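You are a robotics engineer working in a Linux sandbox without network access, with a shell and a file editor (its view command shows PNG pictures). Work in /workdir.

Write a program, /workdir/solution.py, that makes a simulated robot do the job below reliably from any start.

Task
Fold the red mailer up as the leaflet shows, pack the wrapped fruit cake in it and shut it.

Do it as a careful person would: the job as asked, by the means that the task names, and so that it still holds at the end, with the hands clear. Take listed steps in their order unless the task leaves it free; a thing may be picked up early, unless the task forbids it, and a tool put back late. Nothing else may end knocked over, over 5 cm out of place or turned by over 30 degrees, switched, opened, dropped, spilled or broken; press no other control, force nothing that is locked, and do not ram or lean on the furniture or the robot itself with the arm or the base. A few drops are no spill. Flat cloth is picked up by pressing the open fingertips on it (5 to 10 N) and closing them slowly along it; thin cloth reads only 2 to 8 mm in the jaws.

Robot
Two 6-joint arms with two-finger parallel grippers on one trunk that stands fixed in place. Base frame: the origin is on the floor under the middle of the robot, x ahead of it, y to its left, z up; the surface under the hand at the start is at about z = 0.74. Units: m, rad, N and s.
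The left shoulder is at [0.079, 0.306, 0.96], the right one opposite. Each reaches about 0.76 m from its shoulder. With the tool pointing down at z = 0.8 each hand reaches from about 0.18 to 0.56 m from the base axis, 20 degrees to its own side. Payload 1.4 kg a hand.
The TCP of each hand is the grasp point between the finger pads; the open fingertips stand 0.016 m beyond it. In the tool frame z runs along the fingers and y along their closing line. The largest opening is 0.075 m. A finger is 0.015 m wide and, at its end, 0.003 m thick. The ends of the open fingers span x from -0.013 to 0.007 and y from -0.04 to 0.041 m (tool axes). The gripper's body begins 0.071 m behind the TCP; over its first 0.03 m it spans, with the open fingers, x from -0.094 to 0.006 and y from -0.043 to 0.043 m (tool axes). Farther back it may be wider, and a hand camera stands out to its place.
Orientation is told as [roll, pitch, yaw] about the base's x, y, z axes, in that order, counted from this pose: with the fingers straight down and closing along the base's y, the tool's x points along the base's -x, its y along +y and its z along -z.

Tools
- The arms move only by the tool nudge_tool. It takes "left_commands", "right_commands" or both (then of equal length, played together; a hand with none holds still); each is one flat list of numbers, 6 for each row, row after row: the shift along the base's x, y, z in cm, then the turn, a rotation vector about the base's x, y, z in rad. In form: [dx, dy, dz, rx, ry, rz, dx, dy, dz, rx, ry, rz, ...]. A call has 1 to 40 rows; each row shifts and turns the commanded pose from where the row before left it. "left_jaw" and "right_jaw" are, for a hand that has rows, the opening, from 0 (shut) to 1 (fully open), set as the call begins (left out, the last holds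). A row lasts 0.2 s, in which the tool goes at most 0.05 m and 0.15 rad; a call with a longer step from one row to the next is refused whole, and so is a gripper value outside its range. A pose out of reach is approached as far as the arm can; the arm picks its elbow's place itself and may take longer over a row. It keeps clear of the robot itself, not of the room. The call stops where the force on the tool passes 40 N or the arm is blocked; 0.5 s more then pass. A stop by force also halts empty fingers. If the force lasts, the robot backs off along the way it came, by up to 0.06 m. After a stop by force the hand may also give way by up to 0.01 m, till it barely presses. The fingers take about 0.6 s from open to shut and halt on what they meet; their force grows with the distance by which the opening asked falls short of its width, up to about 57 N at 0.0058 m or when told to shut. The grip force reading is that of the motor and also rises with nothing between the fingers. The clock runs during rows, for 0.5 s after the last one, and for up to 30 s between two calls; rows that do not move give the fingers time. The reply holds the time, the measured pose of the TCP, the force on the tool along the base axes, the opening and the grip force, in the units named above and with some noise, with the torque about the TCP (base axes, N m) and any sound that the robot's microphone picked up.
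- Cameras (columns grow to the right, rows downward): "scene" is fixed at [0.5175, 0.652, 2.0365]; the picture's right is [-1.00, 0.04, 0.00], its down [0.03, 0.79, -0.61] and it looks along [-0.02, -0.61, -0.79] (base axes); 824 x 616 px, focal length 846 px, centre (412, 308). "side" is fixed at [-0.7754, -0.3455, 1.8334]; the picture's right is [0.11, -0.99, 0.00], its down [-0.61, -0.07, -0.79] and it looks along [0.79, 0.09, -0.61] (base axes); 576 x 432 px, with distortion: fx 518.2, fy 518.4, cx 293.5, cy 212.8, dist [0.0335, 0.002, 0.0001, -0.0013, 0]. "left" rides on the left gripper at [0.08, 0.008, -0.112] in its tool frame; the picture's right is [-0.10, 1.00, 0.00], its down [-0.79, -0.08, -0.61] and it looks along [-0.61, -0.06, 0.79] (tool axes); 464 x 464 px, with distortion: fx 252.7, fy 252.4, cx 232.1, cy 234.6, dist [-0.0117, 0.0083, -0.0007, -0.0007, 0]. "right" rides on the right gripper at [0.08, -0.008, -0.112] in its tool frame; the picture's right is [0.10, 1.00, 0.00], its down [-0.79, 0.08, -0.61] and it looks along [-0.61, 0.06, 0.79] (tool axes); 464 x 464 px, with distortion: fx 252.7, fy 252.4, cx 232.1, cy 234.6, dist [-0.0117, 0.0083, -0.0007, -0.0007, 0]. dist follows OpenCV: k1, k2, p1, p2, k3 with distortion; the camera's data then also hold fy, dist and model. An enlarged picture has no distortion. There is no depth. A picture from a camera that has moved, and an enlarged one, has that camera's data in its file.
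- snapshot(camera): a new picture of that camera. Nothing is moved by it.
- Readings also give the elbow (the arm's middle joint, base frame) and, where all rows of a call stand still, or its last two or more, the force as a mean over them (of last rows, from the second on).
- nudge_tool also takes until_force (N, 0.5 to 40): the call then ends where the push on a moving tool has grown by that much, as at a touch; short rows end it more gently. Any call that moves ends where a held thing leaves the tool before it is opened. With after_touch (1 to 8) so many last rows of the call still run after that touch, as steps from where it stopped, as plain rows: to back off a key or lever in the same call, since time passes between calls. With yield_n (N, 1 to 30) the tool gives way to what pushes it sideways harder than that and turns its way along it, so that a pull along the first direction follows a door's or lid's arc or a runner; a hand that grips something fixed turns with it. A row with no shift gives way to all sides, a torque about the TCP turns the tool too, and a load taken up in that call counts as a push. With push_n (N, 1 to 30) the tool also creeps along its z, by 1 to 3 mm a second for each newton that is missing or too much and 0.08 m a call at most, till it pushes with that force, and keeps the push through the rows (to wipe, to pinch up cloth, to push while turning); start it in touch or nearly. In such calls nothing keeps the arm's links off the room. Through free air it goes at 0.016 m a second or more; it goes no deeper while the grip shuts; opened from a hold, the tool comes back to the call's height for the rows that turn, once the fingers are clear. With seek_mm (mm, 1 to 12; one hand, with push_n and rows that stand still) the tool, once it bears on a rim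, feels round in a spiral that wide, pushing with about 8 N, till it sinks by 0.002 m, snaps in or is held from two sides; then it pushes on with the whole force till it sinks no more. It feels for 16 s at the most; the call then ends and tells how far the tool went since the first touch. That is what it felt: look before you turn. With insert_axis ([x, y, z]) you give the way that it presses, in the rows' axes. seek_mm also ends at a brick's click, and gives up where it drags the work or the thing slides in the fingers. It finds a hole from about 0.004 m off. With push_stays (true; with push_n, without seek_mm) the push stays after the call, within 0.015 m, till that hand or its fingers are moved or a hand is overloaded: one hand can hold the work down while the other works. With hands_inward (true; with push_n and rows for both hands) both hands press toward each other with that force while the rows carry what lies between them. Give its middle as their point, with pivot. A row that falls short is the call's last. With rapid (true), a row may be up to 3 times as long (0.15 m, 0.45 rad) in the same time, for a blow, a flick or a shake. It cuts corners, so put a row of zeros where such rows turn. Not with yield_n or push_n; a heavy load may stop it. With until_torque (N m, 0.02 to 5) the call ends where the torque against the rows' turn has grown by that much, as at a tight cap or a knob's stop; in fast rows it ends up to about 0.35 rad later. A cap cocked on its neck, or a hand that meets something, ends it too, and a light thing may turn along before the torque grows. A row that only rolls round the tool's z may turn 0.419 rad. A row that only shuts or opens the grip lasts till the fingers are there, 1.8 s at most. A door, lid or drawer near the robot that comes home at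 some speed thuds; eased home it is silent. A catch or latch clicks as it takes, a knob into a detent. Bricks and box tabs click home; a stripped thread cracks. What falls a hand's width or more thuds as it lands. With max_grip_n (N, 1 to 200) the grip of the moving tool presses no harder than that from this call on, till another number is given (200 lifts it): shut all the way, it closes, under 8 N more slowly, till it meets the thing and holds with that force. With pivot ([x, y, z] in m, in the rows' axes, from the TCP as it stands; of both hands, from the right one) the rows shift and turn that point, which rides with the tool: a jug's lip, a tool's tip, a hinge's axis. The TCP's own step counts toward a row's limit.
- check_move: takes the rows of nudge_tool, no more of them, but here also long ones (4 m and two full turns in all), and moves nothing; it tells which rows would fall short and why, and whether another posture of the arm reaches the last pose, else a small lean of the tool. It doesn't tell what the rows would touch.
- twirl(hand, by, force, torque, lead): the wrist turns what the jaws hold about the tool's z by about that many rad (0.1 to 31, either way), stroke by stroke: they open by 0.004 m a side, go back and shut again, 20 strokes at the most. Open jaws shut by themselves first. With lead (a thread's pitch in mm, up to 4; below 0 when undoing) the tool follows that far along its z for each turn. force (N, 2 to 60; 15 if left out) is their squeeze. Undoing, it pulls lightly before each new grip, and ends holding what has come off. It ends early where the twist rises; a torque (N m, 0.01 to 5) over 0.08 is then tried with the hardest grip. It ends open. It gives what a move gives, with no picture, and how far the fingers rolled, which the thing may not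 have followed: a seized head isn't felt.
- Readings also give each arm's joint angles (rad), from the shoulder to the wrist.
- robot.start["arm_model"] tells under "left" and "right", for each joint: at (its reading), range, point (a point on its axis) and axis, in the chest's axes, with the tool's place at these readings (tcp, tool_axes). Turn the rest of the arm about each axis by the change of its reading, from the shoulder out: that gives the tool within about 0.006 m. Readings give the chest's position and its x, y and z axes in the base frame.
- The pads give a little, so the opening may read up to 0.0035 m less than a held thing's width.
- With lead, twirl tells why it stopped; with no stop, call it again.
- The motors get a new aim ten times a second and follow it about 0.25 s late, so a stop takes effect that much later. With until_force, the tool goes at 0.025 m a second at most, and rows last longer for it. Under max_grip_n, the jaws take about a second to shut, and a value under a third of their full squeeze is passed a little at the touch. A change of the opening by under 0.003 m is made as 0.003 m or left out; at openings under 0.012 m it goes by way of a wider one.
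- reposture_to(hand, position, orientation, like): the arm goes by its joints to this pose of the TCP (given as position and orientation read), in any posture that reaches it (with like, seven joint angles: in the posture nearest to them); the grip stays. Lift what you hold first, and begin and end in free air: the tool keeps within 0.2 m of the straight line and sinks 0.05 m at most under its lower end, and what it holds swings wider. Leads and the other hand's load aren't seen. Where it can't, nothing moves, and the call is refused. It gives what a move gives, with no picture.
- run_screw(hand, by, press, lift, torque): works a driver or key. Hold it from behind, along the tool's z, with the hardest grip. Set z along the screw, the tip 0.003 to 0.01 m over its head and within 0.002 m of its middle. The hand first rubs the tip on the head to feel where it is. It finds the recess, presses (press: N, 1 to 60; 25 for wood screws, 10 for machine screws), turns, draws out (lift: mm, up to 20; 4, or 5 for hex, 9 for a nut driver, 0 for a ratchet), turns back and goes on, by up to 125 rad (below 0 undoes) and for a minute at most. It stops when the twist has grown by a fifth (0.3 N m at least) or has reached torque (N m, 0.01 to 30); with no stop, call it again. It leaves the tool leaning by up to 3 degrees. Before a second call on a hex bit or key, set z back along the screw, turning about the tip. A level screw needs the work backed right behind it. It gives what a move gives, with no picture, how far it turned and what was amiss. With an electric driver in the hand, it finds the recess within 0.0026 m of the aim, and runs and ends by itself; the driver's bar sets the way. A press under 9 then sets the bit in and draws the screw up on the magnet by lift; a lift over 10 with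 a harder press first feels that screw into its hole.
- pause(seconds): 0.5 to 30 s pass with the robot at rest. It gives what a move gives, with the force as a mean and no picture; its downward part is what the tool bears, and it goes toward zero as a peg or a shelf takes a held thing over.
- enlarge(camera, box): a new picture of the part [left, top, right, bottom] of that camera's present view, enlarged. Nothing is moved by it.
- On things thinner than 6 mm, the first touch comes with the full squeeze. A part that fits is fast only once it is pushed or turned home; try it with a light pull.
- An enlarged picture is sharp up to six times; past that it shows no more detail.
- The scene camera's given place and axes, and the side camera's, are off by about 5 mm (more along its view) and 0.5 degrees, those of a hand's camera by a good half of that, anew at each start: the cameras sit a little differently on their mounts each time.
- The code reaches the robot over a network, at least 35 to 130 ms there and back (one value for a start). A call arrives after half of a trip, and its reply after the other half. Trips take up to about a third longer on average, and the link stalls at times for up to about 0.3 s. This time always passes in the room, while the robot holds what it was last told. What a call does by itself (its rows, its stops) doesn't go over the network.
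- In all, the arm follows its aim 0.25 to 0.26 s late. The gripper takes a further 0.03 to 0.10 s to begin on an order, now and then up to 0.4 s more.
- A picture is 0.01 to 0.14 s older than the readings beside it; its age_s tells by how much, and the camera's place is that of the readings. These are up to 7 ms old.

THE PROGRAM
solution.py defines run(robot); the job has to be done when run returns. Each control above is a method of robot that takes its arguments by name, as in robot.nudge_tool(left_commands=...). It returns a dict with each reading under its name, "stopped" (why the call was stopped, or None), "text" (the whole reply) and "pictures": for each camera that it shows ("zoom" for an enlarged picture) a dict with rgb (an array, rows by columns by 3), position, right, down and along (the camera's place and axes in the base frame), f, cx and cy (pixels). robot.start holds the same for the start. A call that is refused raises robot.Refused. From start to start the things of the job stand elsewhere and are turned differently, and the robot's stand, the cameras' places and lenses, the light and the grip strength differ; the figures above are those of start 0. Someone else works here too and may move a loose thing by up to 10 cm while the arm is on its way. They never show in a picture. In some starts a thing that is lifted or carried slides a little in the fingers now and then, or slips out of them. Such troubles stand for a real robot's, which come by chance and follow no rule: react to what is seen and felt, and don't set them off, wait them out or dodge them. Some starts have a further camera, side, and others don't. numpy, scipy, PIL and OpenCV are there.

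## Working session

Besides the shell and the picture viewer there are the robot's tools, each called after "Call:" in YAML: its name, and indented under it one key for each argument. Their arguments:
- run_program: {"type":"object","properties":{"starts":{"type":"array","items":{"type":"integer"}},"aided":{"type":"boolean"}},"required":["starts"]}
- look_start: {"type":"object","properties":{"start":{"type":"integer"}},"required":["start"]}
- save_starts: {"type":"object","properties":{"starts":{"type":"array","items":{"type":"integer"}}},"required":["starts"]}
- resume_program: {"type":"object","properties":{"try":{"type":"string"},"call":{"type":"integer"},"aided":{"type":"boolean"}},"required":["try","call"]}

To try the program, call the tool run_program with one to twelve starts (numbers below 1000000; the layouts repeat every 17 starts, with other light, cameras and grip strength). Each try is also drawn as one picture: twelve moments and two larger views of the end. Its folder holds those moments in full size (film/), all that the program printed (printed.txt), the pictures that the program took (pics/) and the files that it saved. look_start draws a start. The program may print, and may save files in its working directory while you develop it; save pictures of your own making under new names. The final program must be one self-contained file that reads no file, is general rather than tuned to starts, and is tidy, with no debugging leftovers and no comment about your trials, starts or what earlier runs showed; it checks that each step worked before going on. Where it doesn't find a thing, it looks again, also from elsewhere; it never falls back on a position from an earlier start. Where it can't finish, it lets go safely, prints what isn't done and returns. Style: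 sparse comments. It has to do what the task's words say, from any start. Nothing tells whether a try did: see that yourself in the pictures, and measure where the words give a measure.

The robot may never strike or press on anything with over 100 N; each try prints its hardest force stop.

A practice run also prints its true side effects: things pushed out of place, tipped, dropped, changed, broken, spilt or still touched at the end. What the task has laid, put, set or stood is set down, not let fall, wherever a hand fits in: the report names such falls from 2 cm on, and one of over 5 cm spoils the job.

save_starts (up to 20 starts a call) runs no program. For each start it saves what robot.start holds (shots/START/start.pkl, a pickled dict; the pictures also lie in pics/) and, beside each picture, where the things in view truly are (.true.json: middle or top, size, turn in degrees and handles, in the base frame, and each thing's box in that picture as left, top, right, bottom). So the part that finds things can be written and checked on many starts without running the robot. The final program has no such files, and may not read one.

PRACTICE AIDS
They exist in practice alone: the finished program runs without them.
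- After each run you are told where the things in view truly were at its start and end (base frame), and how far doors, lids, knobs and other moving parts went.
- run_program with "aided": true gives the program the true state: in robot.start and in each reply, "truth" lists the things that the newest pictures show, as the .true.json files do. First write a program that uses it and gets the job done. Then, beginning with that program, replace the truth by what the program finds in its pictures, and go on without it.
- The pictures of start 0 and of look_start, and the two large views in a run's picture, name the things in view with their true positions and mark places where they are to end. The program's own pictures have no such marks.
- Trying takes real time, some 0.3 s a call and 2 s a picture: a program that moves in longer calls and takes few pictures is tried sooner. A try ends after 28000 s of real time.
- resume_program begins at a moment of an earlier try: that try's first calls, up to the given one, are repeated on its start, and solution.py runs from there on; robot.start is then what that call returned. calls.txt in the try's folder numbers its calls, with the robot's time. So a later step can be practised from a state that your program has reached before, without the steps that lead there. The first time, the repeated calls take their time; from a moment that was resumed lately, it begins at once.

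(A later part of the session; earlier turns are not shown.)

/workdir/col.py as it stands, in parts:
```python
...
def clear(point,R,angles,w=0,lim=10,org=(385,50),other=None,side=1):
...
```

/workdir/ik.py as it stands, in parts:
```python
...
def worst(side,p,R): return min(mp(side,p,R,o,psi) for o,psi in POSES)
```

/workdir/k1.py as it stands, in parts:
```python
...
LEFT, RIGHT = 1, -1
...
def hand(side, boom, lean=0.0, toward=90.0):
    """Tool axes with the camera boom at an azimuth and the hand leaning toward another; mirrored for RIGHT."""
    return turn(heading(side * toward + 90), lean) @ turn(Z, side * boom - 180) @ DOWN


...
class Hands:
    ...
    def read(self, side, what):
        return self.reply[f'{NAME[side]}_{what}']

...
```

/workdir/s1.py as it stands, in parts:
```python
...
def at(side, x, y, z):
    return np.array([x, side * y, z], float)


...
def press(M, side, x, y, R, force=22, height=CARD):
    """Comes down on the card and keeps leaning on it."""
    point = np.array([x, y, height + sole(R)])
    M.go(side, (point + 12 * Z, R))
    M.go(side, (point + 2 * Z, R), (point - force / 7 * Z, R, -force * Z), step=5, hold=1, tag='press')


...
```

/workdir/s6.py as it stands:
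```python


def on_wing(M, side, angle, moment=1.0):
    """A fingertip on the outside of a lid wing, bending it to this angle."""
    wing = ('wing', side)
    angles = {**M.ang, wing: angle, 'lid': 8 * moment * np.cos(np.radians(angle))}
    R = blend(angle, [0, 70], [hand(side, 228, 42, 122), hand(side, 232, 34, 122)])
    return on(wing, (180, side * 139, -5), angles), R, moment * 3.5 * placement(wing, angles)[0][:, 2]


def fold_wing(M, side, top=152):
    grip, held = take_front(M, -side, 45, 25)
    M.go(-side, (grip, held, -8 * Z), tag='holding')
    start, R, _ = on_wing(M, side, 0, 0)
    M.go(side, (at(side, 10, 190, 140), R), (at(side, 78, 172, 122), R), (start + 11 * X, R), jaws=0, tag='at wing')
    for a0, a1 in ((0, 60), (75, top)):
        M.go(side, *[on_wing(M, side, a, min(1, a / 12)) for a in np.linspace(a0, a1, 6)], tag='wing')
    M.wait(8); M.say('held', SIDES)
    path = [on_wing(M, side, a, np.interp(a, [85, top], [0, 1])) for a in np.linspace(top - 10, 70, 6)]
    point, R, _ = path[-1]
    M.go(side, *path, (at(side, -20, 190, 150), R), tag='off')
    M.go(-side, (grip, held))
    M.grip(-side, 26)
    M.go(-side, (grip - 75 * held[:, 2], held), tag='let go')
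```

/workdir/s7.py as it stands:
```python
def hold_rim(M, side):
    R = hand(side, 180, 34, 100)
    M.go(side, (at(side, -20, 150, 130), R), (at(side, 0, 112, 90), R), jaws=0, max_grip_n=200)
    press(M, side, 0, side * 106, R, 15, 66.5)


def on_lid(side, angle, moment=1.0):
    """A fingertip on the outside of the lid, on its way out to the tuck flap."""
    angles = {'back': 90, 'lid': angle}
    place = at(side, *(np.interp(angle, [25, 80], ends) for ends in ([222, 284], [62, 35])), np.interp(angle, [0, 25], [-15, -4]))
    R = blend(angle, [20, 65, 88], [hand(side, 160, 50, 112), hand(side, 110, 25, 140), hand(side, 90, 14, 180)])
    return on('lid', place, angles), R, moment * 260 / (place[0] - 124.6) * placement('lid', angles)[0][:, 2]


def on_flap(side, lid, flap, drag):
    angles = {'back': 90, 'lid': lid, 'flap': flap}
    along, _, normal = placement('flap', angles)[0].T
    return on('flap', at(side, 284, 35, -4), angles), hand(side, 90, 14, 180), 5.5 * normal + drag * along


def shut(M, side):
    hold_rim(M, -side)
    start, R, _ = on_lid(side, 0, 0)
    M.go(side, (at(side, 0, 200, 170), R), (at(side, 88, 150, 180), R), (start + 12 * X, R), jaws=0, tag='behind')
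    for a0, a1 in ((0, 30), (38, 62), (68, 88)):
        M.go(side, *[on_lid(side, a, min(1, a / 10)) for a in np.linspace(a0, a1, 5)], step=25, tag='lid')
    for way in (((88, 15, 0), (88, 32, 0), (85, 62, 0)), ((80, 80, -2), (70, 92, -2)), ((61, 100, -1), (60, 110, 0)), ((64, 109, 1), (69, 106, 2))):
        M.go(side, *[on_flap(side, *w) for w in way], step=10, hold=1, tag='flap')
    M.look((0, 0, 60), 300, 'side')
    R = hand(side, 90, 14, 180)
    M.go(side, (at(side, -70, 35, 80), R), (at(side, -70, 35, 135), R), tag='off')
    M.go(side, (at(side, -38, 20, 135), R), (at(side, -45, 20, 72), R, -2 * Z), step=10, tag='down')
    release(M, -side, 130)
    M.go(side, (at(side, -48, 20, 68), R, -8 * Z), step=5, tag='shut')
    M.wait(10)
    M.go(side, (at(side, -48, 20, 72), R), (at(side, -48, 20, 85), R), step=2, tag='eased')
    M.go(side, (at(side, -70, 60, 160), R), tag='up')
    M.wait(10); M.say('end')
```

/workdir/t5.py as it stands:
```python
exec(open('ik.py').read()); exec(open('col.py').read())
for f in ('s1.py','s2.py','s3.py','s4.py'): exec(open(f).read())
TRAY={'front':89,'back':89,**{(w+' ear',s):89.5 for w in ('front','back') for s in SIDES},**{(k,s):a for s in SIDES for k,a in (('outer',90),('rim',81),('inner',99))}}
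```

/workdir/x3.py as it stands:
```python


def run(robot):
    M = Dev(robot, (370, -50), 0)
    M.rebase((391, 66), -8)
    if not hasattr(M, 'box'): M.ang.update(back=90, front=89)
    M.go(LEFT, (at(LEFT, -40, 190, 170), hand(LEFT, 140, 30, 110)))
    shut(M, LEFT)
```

```bash
cd /workdir
python3 - <<'E'
s=open('s7.py').read()
s=s.replace("press(M, side, 0, side * 106, R, 15, 66.5)","press(M, side, 0, side * 105, R, 24, 66.5)")
s=s.replace("place = at(side, *(np.interp(angle, [25, 80], ends) for ends in ([222, 284], [62, 35])), np.interp(angle, [0, 25], [-15, -4]))",
"place = at(side, np.interp(angle, [0, 40, 70, 86], [254, 246, 250, 286]), np.interp(angle, [35, 75], [62, -20]), np.interp(angle, [0, 25], [-15, -4]))")
s=s.replace("at(side, 284, 35, -4)","at(side, 284, -20, -4)").replace("at(side, -70, 35,","at(side, -70, -20,").replace("(at(side, 88, 150, 180), R)","(at(side, 85, 140, 190), R)")
open('s7.py','w').write(s)
E
cat > t6.py <<'E'
exec(open('t5.py').read()); exec(open('s7.py').read())
W={**TRAY,('wing',1):90,('wing',-1):90}
o=(np.array([0,-105,69.]),hand(RIGHT,180,34,100))
print(worst(LEFT,(85,140,190),on_lid(LEFT,0)[1]))
for a in (0,10,20,30,40,50,60,70,80,88):
    p,R,_=on_lid(LEFT,a); print(a,p.round(),worst(LEFT,p,R),clear(p,R,{**W,'lid':a},other=o))
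for l,f in ((88,32),(85,62),(62,110)):
    p,R,_=on_flap(LEFT,l,f,0); print(p.round(),worst(LEFT,p,R),clear(p,R,{**W,'lid':l,'flap':f},other=o))
E
python3 t6.py; sh b.sh s1.py s2.py s3.py s4.py s5.py s6.py s7.py x3.py; python3 fake.py 2 | tail -3
```

```text
25
0 [ 78.  62. 194.] 40 lid 10@0-3; flap 0@15-42
10 [ 51.  62. 192.] 41 lid 5@0-0; flap 0@3-45
20 [ 26.  62. 185.] 41 lid 4@0-0; flap 0@0-45
30 [  5.  62. 174.] 46 lid 3@0-0; flap 0@0-48
40 [-12.  52. 161.] 49 lid 1@0-0; flap 0@0-24
50 [-29.  31. 148.] 50 lid 3@0-0; flap 0@0-12
60 [-43.  11. 131.] 50 lid 5@0-0; flap 0@0-6
70 [-54. -10. 113.] 46 lid 6@0-0; flap 0@0-3
80 [-83. -20.  96.] 35 flap 0@0-0; OTHER 39
88 [-100.  -20.   76.] 29 flap 0@0-0; OTHER 35
[-95. -20.  53.] 32 flap 1@0-0; OTHER 32
[-84. -20.  44.] 33 flap 1@0-0; OTHER 24
[-55. -20.  81.] 25 lid 9@39-42; flap 2@0-0; OTHER 17
eased l[-48 20 85] e[0 0 0] F[0 0 1] w0.0/0
up l[-70 60 160] e[0 0 0] F[0 0 1] w0.0/0
end
```

```bash
cd /workdir && ls
```

```text
b.sh
cal2.pkl
calfit.py
col.py
dev.py
fake.py
fing.py
ik.py
k1.py
lay.py
lib0.py
lib1.py
mom.py
mont.py
old
pics
reach.py
rect0.py
room.py
runs
s1.py
s2.py
s3.py
s4.py
s5.py
s6.py
s7.py
shots
solution.py
st2.py
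start0
stiff.py
stiff2.py
t3.py
t4.py
t5.py
t6.py
top.py
v
vis0.py
x1.py
x2.py
x3.py
x4.py
```

```bash
cd /workdir && cat k1.py
```

```text
"""Folds the red mailer, packs the fruit cake and shuts the lid.

Hand poses are those of the fingertips, in mm and degrees, in the mailer's frame:
origin on the table under the middle of its floor, x toward the lid, y to the left.
"""
import cv2
import numpy as np
from scipy.spatial.transform import Rotation

LEFT, RIGHT = 1, -1
SIDES = (LEFT, RIGHT)
NAME = {LEFT: 'left', RIGHT: 'right'}
JOINTS = [0, 1, 3, 4, 5, 6]
STIFFNESS = np.array([250, 300, 350, 22, 14, 10.0])
STRETCHED = np.array([0, 0, np.pi / 2, 0, np.pi / 2, 0])
DOWN = np.diag([-1.0, 1, -1])
X, Y, Z = np.eye(3)
TIP = 16.0
JAWS = 75.0


class Trouble(Exception):
    pass


def rot(vector):
    return cv2.Rodrigues(np.array(vector, float))[0]


def turn(axis, degrees):
    return rot(np.asarray(axis) * np.radians(degrees))


def rotvec(matrix):
    return Rotation.from_matrix(matrix).as_rotvec()


def heading(degrees):
    return turn(Z, degrees)[:, 0]


def hand(side, boom, lean=0.0, toward=90.0):
    """Tool axes with the camera boom at an azimuth and the hand leaning toward another; mirrored for RIGHT."""
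    return turn(heading(side * toward + 90), lean) @ turn(Z, side * boom - 180) @ DOWN


def push(force, at=(0, 0, 0)):
    """The wrench of a force that the hand exerts at an offset from its fingertips."""
    return np.r_[force, np.cross(np.asarray(at) / 1000, force)]


class Arm:
    """Kinematics in the base frame (mm), with the joint offsets that the calibration finds."""

    def __init__(self, start, side):
        model, chest = start['arm_model'][NAME[side]], np.array(start['chest position'])
        axes = np.array(model['axis'])[JOINTS]
        self.zero = np.array(model['at'])[JOINTS]
        self.limits = np.array(model['range'])[JOINTS]
        self.points = (np.array(model['point'])[JOINTS] + chest) * 1000
        self.axes = axes / np.linalg.norm(axes, axis=1)[:, None]
        self.tcp = (np.array(model['tcp']) + chest) * 1000
        self.tool = Rotation.from_matrix(np.array(model['tool_axes']).T).as_matrix()
        self.tcp, self.tool, self.points, self.axes = self.chain(STRETCHED)
        self.zero = STRETCHED
        self.offsets = np.zeros(6)
        self.mount = np.zeros(6)

    def chain(self, q):
        R, t, points, axes = np.eye(3), np.zeros(3), [], []
        for point, axis, angle in zip(self.points, self.axes, q - self.zero):
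            point, axis = R @ point + t, R @ axis
            points.append(point)
            axes.append(axis)
            step = rot(axis * angle)
            R, t = step @ R, step @ (t - point) + point
        return R @ self.tcp + t, R @ self.tool, np.array(points), np.array(axes)

    def give(self, q, wrench):
        """How far the soft joints yield while the fingertips exert a wrench."""
        tcp, R, points, axes = self.chain(q)
        return (np.cross(axes, (tcp + TIP * R[:, 2] - points) / 1000) @ wrench[:3] + axes @ wrench[3:]) / STIFFNESS

    def solve(self, tip, R):
        """Joint angles that put the fingertips there, or None."""
        P, sign = self.points, np.sign(self.axes.sum(1))
        knuckle = np.array([P[4, 0], P[0, 1], P[5, 2]])
        whole = R @ self.tool.T
        wrist = tip - R[:, 2] * TIP - whole @ (self.tcp - knuckle) - P[0]
        swing = np.arctan2(wrist[1], wrist[0])
        pitch, yaw, roll = Rotation.from_matrix(rot(-swing * Z) @ whole).as_euler('YZX')
        upper, fore, last = (complex(v[2], v[0]) for v in (P[2] - P[1], P[3] - P[2], knuckle - P[3]))
        span = complex(wrist[2] + P[0, 2] - P[1, 2], np.hypot(*wrist[:2]) + P[0, 0] - P[1, 0]) - last * np.exp(1j * pitch)
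        cosine = (abs(span) ** 2 - abs(upper) ** 2 - abs(fore) ** 2) / (2 * abs(upper) * abs(fore))
        if abs(cosine) > 0.985:
            return None
        elbow = np.arccos(cosine) - np.angle(fore / upper)
        shoulder = np.angle(span / (upper + fore * np.exp(1j * elbow)))
        q = sign * [swing, shoulder, elbow, (pitch - shoulder - elbow + np.pi) % (2 * np.pi) - np.pi, yaw, roll] + STRETCHED
        return q if self.margin(q - self.offsets) > 0 else None

    def margin(self, q):
        return min((q - self.limits[:, 0]).min(), (self.limits[:, 1] - q).min())


def mirrored(points):
    return [(x, -y) for x, y in points]


def symmetric(points):
    return points + mirrored(points)[::-1]


def blank():
    """The panels of the die-cut card: parent, a point of the crease, the crease's axis, outline."""
    panels = {
        'floor': (None, (0, 0), Z, symmetric([(-61.5, 108.2), (61.5, 108.2)])),
        'front': ('floor', (-61.5, 0), Y, symmetric([(-114, 3), (-118, 9), (-124, 10.6), (-124, 105), (-61.5, 105)])),
        'back': ('floor', (61.5, 0), -Y, symmetric([(61.5, 105), (124.6, 105)])),
        'lid': ('back', (124.6, 0), -Y, symmetric([(124.6, 96.6), (243.6, 96.6)])),
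        'flap': ('lid', (243.6, 0), -Y, symmetric([(243.6, 91.6), (277, 91.6), (286, 90), (293, 85), (297.5, 78), (299, 70)])),
    }
    ear = [(64.3, 105), (64.3, 157), (68, 161), (106.5, 161), (120.3, 136), (122, 105)]
    inner = [(58.7, 178), (55.8, 237.5), (44, 237.5), (42, 240.5), (22, 240.5), (20, 237.5)]
    wing = [(127, 96.6), (128, 104), (133, 115), (143, 126), (158, 138), (177, 149.7), (218, 149.7), (236.5, 96.6)]
    for s in SIDES:
        for name, parent, crease, outline in (
                ('front ear', 'front', 105, [(-x, y) for x, y in ear]),
                ('back ear', 'back', 105, ear),
                ('outer', 'floor', 108.2, [(-62.7, 108.2), (-62.7, 171.3), (62.7, 171.3), (62.7, 108.2)]),
                ('rim', ('outer', s), 171.3, [(-58.7, 171.3), (-58.7, 178), (58.7, 178), (58.7, 171.3)]),
                ('inner', ('rim', s), 178, inner + [(-x, y) for x, y in inner[::-1]]),
                ('wing', 'lid', 96.6, wing)):
            panels[name, s] = (parent, (0, s * crease), s * X, outline if s > 0 else mirrored(outline))
    return panels


PANELS = blank()
CARD = 3.0


def placement(panel, angles):
    """Rotation and shift that take a point of the flat card to where the folds have brought it."""
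    parent, crease, axis, _ = PANELS[panel]
    if parent is None:
        return np.eye(3), np.zeros(3)
    R, t = placement(parent, angles)
    fold, crease = turn(axis, angles.get(panel, 0)), np.r_[crease, CARD / 2]
    return R @ fold, R @ (crease - fold @ crease) + t


def on(panel, point, angles):
    R, t = placement(panel, angles)
    return np.asarray(point, float) @ R.T + t


class Hands:
    """Moves both hands along paths given in the mailer's frame."""

    def __init__(self, robot, start):
        self.robot, self.reply = robot, robot.start
        self.arms = {s: Arm(start, s) for s in SIDES}
        self.origin, self.axes = np.array([0, 0, 740.0]), np.eye(3)
        self.sync()

    def read(self, side, what):
        return self.reply[f'{NAME[side]}_{what}']

    def joints(self, side):
        return np.array(self.read(side, 'joint angles'))[JOINTS]

    def opening(self, side):
        return self.read(side, 'opening') * 1000

    def tip(self, side):
        arm = self.arms[side]
        tcp, R = arm.chain(self.joints(side) + arm.offsets)[:2]
        return self.axes.T @ (tcp + TIP * R[:, 2] - self.origin), self.axes.T @ R

    def sync(self):
        self.sent = {s: (np.array(self.read(s, 'position')) * 1000,
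                         Rotation.from_euler('xyz', self.read(s, 'orientation')).as_matrix() @ DOWN) for s in SIDES}
        self.aim = {s: (*self.tip(s), np.zeros(6)) for s in SIDES}

    def set_frame(self, origin, yaw):
        axes = turn(Z, yaw)
        change, shift = axes.T @ self.axes, axes.T @ (self.origin - origin)
        self.aim = {s: (change @ p + shift, change @ R, np.r_[change @ w[:3], change @ w[3:]])
                    for s, (p, R, w) in self.aim.items()}
        self.origin, self.axes = np.array(origin, float), axes

    def solve(self, side, point, R):
        return self.arms[side].solve(self.origin + self.axes @ point, self.axes @ R)

    def postures(self, side, start, goal, count):
        """Joint angles along a straight move, or along a move by the joints where that leaves the arm's reach."""
        (p0, R0), (p, R) = start, goal
        spin, shares = rotvec(R @ R0.T), np.arange(count + 1) / count
        angles = [self.solve(side, p0 + f * (p - p0), rot(f * spin) @ R0) for f in shares]
        if angles[-1] is None:
            raise Trouble(f'the {NAME[side]} hand cannot reach {np.round(p)}')
        if any(q is None for q in angles[1:]):
            first = self.joints(side) + self.arms[side].offsets if angles[0] is None else angles[0]
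            angles = [first + f * (angles[-1] - first) for f in shares]
        return zip(shares[1:], angles[1:])

    def rows(self, side, path, step):
        arm, rows, sent, (p0, R0, w0) = self.arms[side], [], self.sent[side], self.aim[side]
        for p, R, *wrench in path:
            p, R = p0 if p is None else np.array(p, float), R0 if R is None else R
            w = np.r_[wrench[0], 0, 0, 0][:6] if wrench else np.zeros(6)
            count = int(max(np.linalg.norm(p - p0) / step, np.linalg.norm(rotvec(R @ R0.T)) / min(0.13, step / 120),
                            np.linalg.norm((w - w0)[:3]) / 5)) + 1
            for f, q in self.postures(side, (p0, R0), (p, R), count):
                load = ((w0 + f * (w - w0)).reshape(2, 3) @ self.axes.T).ravel()
                new = arm.chain(q - arm.offsets + arm.give(q, load))[:2]
                row = np.r_[(new[0] - sent[0]) / 10, rotvec(new[1] @ sent[1].T)]
                parts = int(max(np.linalg.norm(row[:3]) / 4.9, np.linalg.norm(row[3:]) / 0.148)) + 1
                rows += [(row / parts).tolist()] * parts
                sent = new
            p0, R0, w0 = p, R, w
        return rows, sent, (p0, R0, w0)

    def move(self, paths, step=40, hold=0, jaws=None, carrying=False, **options):
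        """Runs a path of (point, axes[, wrench]) for one hand or both; None keeps the point or axes."""
        plans = {s: self.rows(s, path, step) for s, path in paths.items()}
        count = max(len(plan[0]) for plan in plans.values()) + hold
        for s, (_, sent, aim) in plans.items():
            self.sent[s], self.aim[s] = sent, aim
            if jaws is not None:
                options[f'{NAME[s]}_jaw'] = float(np.clip(jaws / JAWS, 0, 1))
        for first in range(0, count, 40):
            for s, (rows, _, _) in plans.items():
                options[f'{NAME[s]}_commands'] = sum((rows + [[0.0] * 6] * count)[first:min(count, first + 40)], [])
            self.reply = self.robot.nudge_tool(**options)
            if self.reply['stopped'] or 'out of reach' in self.reply['text']:
                aims = dict(self.aim)
                self.sync()
                if 'left the tool' in self.reply['text'] and not carrying:
                    return self.move({s: [aims[s]] for s in SIDES}, step=10, hold=hold, carrying=True)
                raise Trouble(self.reply['stopped'] or 'an arm fell short of its aim')

    def go(self, side, *path, **options):
        self.move({side: path}, **options)

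    def grip(self, side, opening, force=200, hold=4):
        self.go(side, self.aim[side], jaws=opening, hold=hold, max_grip_n=force)

    def wait(self, seconds):
        self.reply = self.robot.pause(seconds=seconds)
```

```bash
cd /workdir && cat st2.py dev.py s7.py x3.py
```

```text
ST2={'arm_model': {'left': {'at': [0.54838, 0.28938, 0.0, 1.45281, 1.39958, 1.56486, 0.54646], 'range': [[-2.58309, 3.01942], [-1.53589, 2.05949], [0.0, 0.0], [0.03491, 3.05433], [-1.53589, 1.53589], [0.03491, 3.10669], [-2.05949, 2.05949]], 'point': [[0.06, 0.3, -0.0409], [0.0771, 0.2896, 0.0], [0.0771, 0.2896, 0.0], [0.1413, 0.2503, 0.253], [0.3561, 0.1191, 0.2704], [0.3898, 0.0985, 0.1964], [0.356, 0.1189, 0.1611]], 'axis': [[0.0, 0.0, -1.0], [0.5213, 0.8533, 0.0], [0.0, 0.0, 0.0], [0.5213, 0.8533, 0.0], [0.5213, 0.8533, 0.0], [0.8533, -0.5213, -0.0002], [0.0032, 0.005, 1.0]], 'slides': [False, False, False, False, False, False, False], 'tcp': [0.3115, 0.1184, 0.0302], 'tool_axes': [[-1.0, 0.002, 0.0032], [0.002, 1.0, -0.005], [-0.0032, -0.005, -1.0]]}, 'right': {'at': [0.52726, 0.25185, 0.0, 1.49732, 1.38946, 1.56591, 0.525], 'range': [[-2.58309, 3.01942], [-1.53589, 2.05949], [0.0, 0.0], [0.03491, 3.05433], [-1.53589, 1.53589], [0.03491, 3.10669], [-2.05949, 2.05949]], 'point': [[0.06, -0.3, -0.0409], [0.0773, -0.2899, 0.0], [0.0773, -0.2899, 0.0], [0.1341, -0.2568, 0.2557], [0.3517, -0.1301, 0.2713], [0.386, -0.1102, 0.1974], [0.3519, -0.1299, 0.162]], 'axis': [[0.0, 0.0, 1.0], [-0.5031, 0.8642, 0.0], [0.0, 0.0, 0.0], [-0.5031, 0.8642, 0.0], [-0.5031, 0.8642, 0.0], [-0.8642, -0.5031, -0.003], [0.0001, 0.0057, -1.0]], 'slides': [False, False, False, False, False, False, False], 'tcp': [0.3079, -0.1292, 0.031], 'tool_axes': [[-1.0, -0.0023, -0.0001], [-0.0023, 1.0, 0.0057], [0.0001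, 0.0057, -1.0]]}}, 'chest position': [-0.0, -0.0, 0.9599], 'pictures': {'scene': {'position': [0.9935, -0.0817, 1.6642], 'right': [-0.0026, 1.0, 0.0], 'down': [0.8257, 0.0022, -0.5642], 'along': [-0.5642, -0.0015, -0.8257], 'f': 672.5, 'cx': 412.0, 'cy': 308.0, 'age_s': 0.07}, 'right': {'position': [0.227, -0.1382, 1.1031], 'right': [-0.099, 0.9951, 0.0064], 'down': [0.787, 0.0745, 0.6125], 'along': [0.6089, 0.0657, -0.7904], 'f': 252.7, 'cx': 232.1, 'cy': 234.6, 'fy': 252.4, 'dist': [-0.0117, 0.0083, -0.0007, -0.0007, 0.0], 'model': 'radial', 'age_s': 0.042}, 'left': {'position': [0.2315, 0.1273, 1.1019], 'right': [0.1001, 0.995, -0.0048], 'down': [0.7891, -0.0765, 0.6095], 'along': [0.6061, -0.0648, -0.7927], 'f': 252.7, 'cx': 232.1, 'cy': 234.6, 'fy': 252.4, 'dist': [-0.0117, 0.0083, -0.0007, -0.0007, 0.0], 'model': 'radial', 'age_s': 0.037}, 'side': {'position': [0.3004, 0.7853, 1.2702], 'right': [-0.9826, -0.1857, 0.0], 'down': [-0.0827, 0.4378, -0.8953], 'along': [0.1662, -0.8797, -0.4455], 'f': 581.5, 'cx': 293.5, 'cy': 212.8, 'fy': 581.7, 'dist': [0.0335, 0.002, 0.0001, -0.0013, 0.0], 'model': 'radial', 'age_s': 0.049}}}
for c in ST2["pictures"].values():
    for k in ("position","right","down","along"): c[k]=np.array(c[k])


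import pickle, os
DQ={RIGHT:np.radians([-0.6,1.2,-1.5,2.2,1.4,-1.4]),LEFT:np.radians([0,-0.8,1.8,-1.8,-0.3,4.2])}
TN={'front wall':'front','back wall':'back','lid':'lid','tuck flap':'flap'}
for _s in SIDES:
    for _a,_b in (('front ear','front ear'),('back ear','back ear'),('outer wall','outer'),('wall top','rim'),('inner wall','inner'),('lid wing','wing')): TN[NAME[_s]+' '+_a]=(_b,_s)
def sn(k): return k[:2] if isinstance(k,str) else 'RL'[k[1]>0]+(k[0][0]+'e' if 'ear' in k[0] else k[0][0])
def f1(v): return '['+' '.join('%.1f'%x for x in v)+']'
def f0(v): return '['+' '.join('%d'%round(x) for x in v)+']'
def project0(c,P):
    d=np.asarray(P)/1000-c['position']; z=d@c['along']
    return np.stack([d@c['right']/z*c['f']+c['cx'],d@c['down']/z*c['f']+c['cy']],-1)
class Dev(Hands):
    def __init__(s,robot,cen=None,psi=0,dq=DQ):
        s.st=robot.start if 'scene' in robot.start.get('pictures',{}) and 'arm_model' in robot.start else ST2
        Hands.__init__(s,robot,s.st); s.ang={}; s.shown={}; s.cake=None
        for k in SIDES: s.arms[k].offsets=dq[k]
        s.sync()
        if cen is not None: s.set_frame(np.r_[cen,740],psi)
        s.note()
    def note(s):
        for t in s.reply.get('truth',[]):
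            if t['name']=='red mailer': s.box=(np.array(t['centre'])*1000,t['yaw']+90,t['tilt'])
            elif 'cake' in t['name']: s.cake=(np.array(t['centre'])*1000,t['yaw'],t['tilt'])
            elif t['name'][11:] in TN: s.ang[TN[t['name'][11:]]]=t['now']
    def rebase(s,*fake):
        s.note()
        if fake and not hasattr(s,'box'): s.set_frame(np.r_[fake[0],740],fake[1])
        if hasattr(s,'box'): s.set_frame(np.r_[s.box[0][:2],740],s.box[1])
    def move(s,paths,tag=None,**k):
        try: Hands.move(s,paths,**k)
        except Trouble as e:
            s.say('TROUBLE %s %s'%(tag,e),paths); raise
        s.note()
        if tag: s.say(tag,paths)
        elif s.extra(): print(s.extra())
    def extra(s):
        return ''.join(' <'+l[:150]+'>' for l in s.reply['text'].split('\n') if l and not l.startswith(('t:','left_','right_','left joints','right joints','chest','stops so','stopped')))
    def say(s,tag,hs=()):
        s.note(); o=tag
        for h in hs: o+=' %s%s e%s F%s w%.1f/%.0f'%(NAME[h][0],f0(s.tip(h)[0]),f0(s.tip(h)[0]-s.aim[h][0]),f0(s.axes.T@s.reply.get(NAME[h]+'_mean force',s.read(h,'ft_force'))),s.opening(h),s.read(h,'grasp_force'))
        if hasattr(s,'box'):
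            b='box%s %.0f/%s'%(f0(s.axes.T@(s.box[0]-s.origin)),s.box[1]-np.degrees(rotvec(s.axes)[2]),s.box[2])
            if b!=s.shown.get('box'): o+=' '+b; s.shown['box']=b
        for k,v in s.ang.items():
            if abs(v-s.shown.get(k,0))>1.5: o+=' %s=%d'%(sn(k),round(v)); s.shown[k]=v
        print(o+s.extra())
    def look(s,p=(0,0,30),w=260,cam='scene'):
        u,v=project0(s.st['pictures'][cam],s.origin+s.axes@np.array(p))
        return s.robot.enlarge(camera=cam,box=[int(u-w*2/3),int(v-w/2),int(u+w*2/3),int(v+w/2)])


def hold_rim(M, side):
    R = hand(side, 180, 34, 100)
    M.go(side, (at(side, -20, 150, 130), R), (at(side, 0, 112, 90), R), jaws=0, max_grip_n=200)
    press(M, side, 0, side * 105, R, 24, 66.5)


def on_lid(side, angle, moment=1.0):
    """A fingertip on the outside of the lid, on its way out to the tuck flap."""
    angles = {'back': 90, 'lid': angle}
    place = at(side, np.interp(angle, [0, 40, 70, 86], [254, 246, 250, 286]), np.interp(angle, [35, 75], [62, -20]), np.interp(angle, [0, 25], [-15, -4]))
    R = blend(angle, [20, 65, 88], [hand(side, 160, 50, 112), hand(side, 110, 25, 140), hand(side, 90, 14, 180)])
    return on('lid', place, angles), R, moment * 260 / (place[0] - 124.6) * placement('lid', angles)[0][:, 2]


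def on_flap(side, lid, flap, drag):
    angles = {'back': 90, 'lid': lid, 'flap': flap}
    along, _, normal = placement('flap', angles)[0].T
    return on('flap', at(side, 284, -20, -4), angles), hand(side, 90, 14, 180), 5.5 * normal + drag * along


def shut(M, side):
    hold_rim(M, -side)
    start, R, _ = on_lid(side, 0, 0)
    M.go(side, (at(side, 0, 200, 170), R), (at(side, 85, 140, 190), R), (start + 12 * X, R), jaws=0, tag='behind')
    for a0, a1 in ((0, 30), (38, 62), (68, 88)):
        M.go(side, *[on_lid(side, a, min(1, a / 10)) for a in np.linspace(a0, a1, 5)], step=25, tag='lid')
    for way in (((88, 15, 0), (88, 32, 0), (85, 62, 0)), ((80, 80, -2), (70, 92, -2)), ((61, 100, -1), (60, 110, 0)), ((64, 109, 1), (69, 106, 2))):
        M.go(side, *[on_flap(side, *w) for w in way], step=10, hold=1, tag='flap')
    M.look((0, 0, 60), 300, 'side')
    R = hand(side, 90, 14, 180)
    M.go(side, (at(side, -70, -20, 80), R), (at(side, -70, -20, 135), R), tag='off')
    M.go(side, (at(side, -38, 20, 135), R), (at(side, -45, 20, 72), R, -2 * Z), step=10, tag='down')
    release(M, -side, 130)
    M.go(side, (at(side, -48, 20, 68), R, -8 * Z), step=5, tag='shut')
    M.wait(10)
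    M.go(side, (at(side, -48, 20, 72), R), (at(side, -48, 20, 85), R), step=2, tag='eased')
    M.go(side, (at(side, -70, 60, 160), R), tag='up')
    M.wait(10); M.say('end')


def run(robot):
    M = Dev(robot, (370, -50), 0)
    M.rebase((391, 66), -8)
    if not hasattr(M, 'box'): M.ang.update(back=90, front=89)
    M.go(LEFT, (at(LEFT, -40, 190, 170), hand(LEFT, 140, 30, 110)))
    shut(M, LEFT)
```

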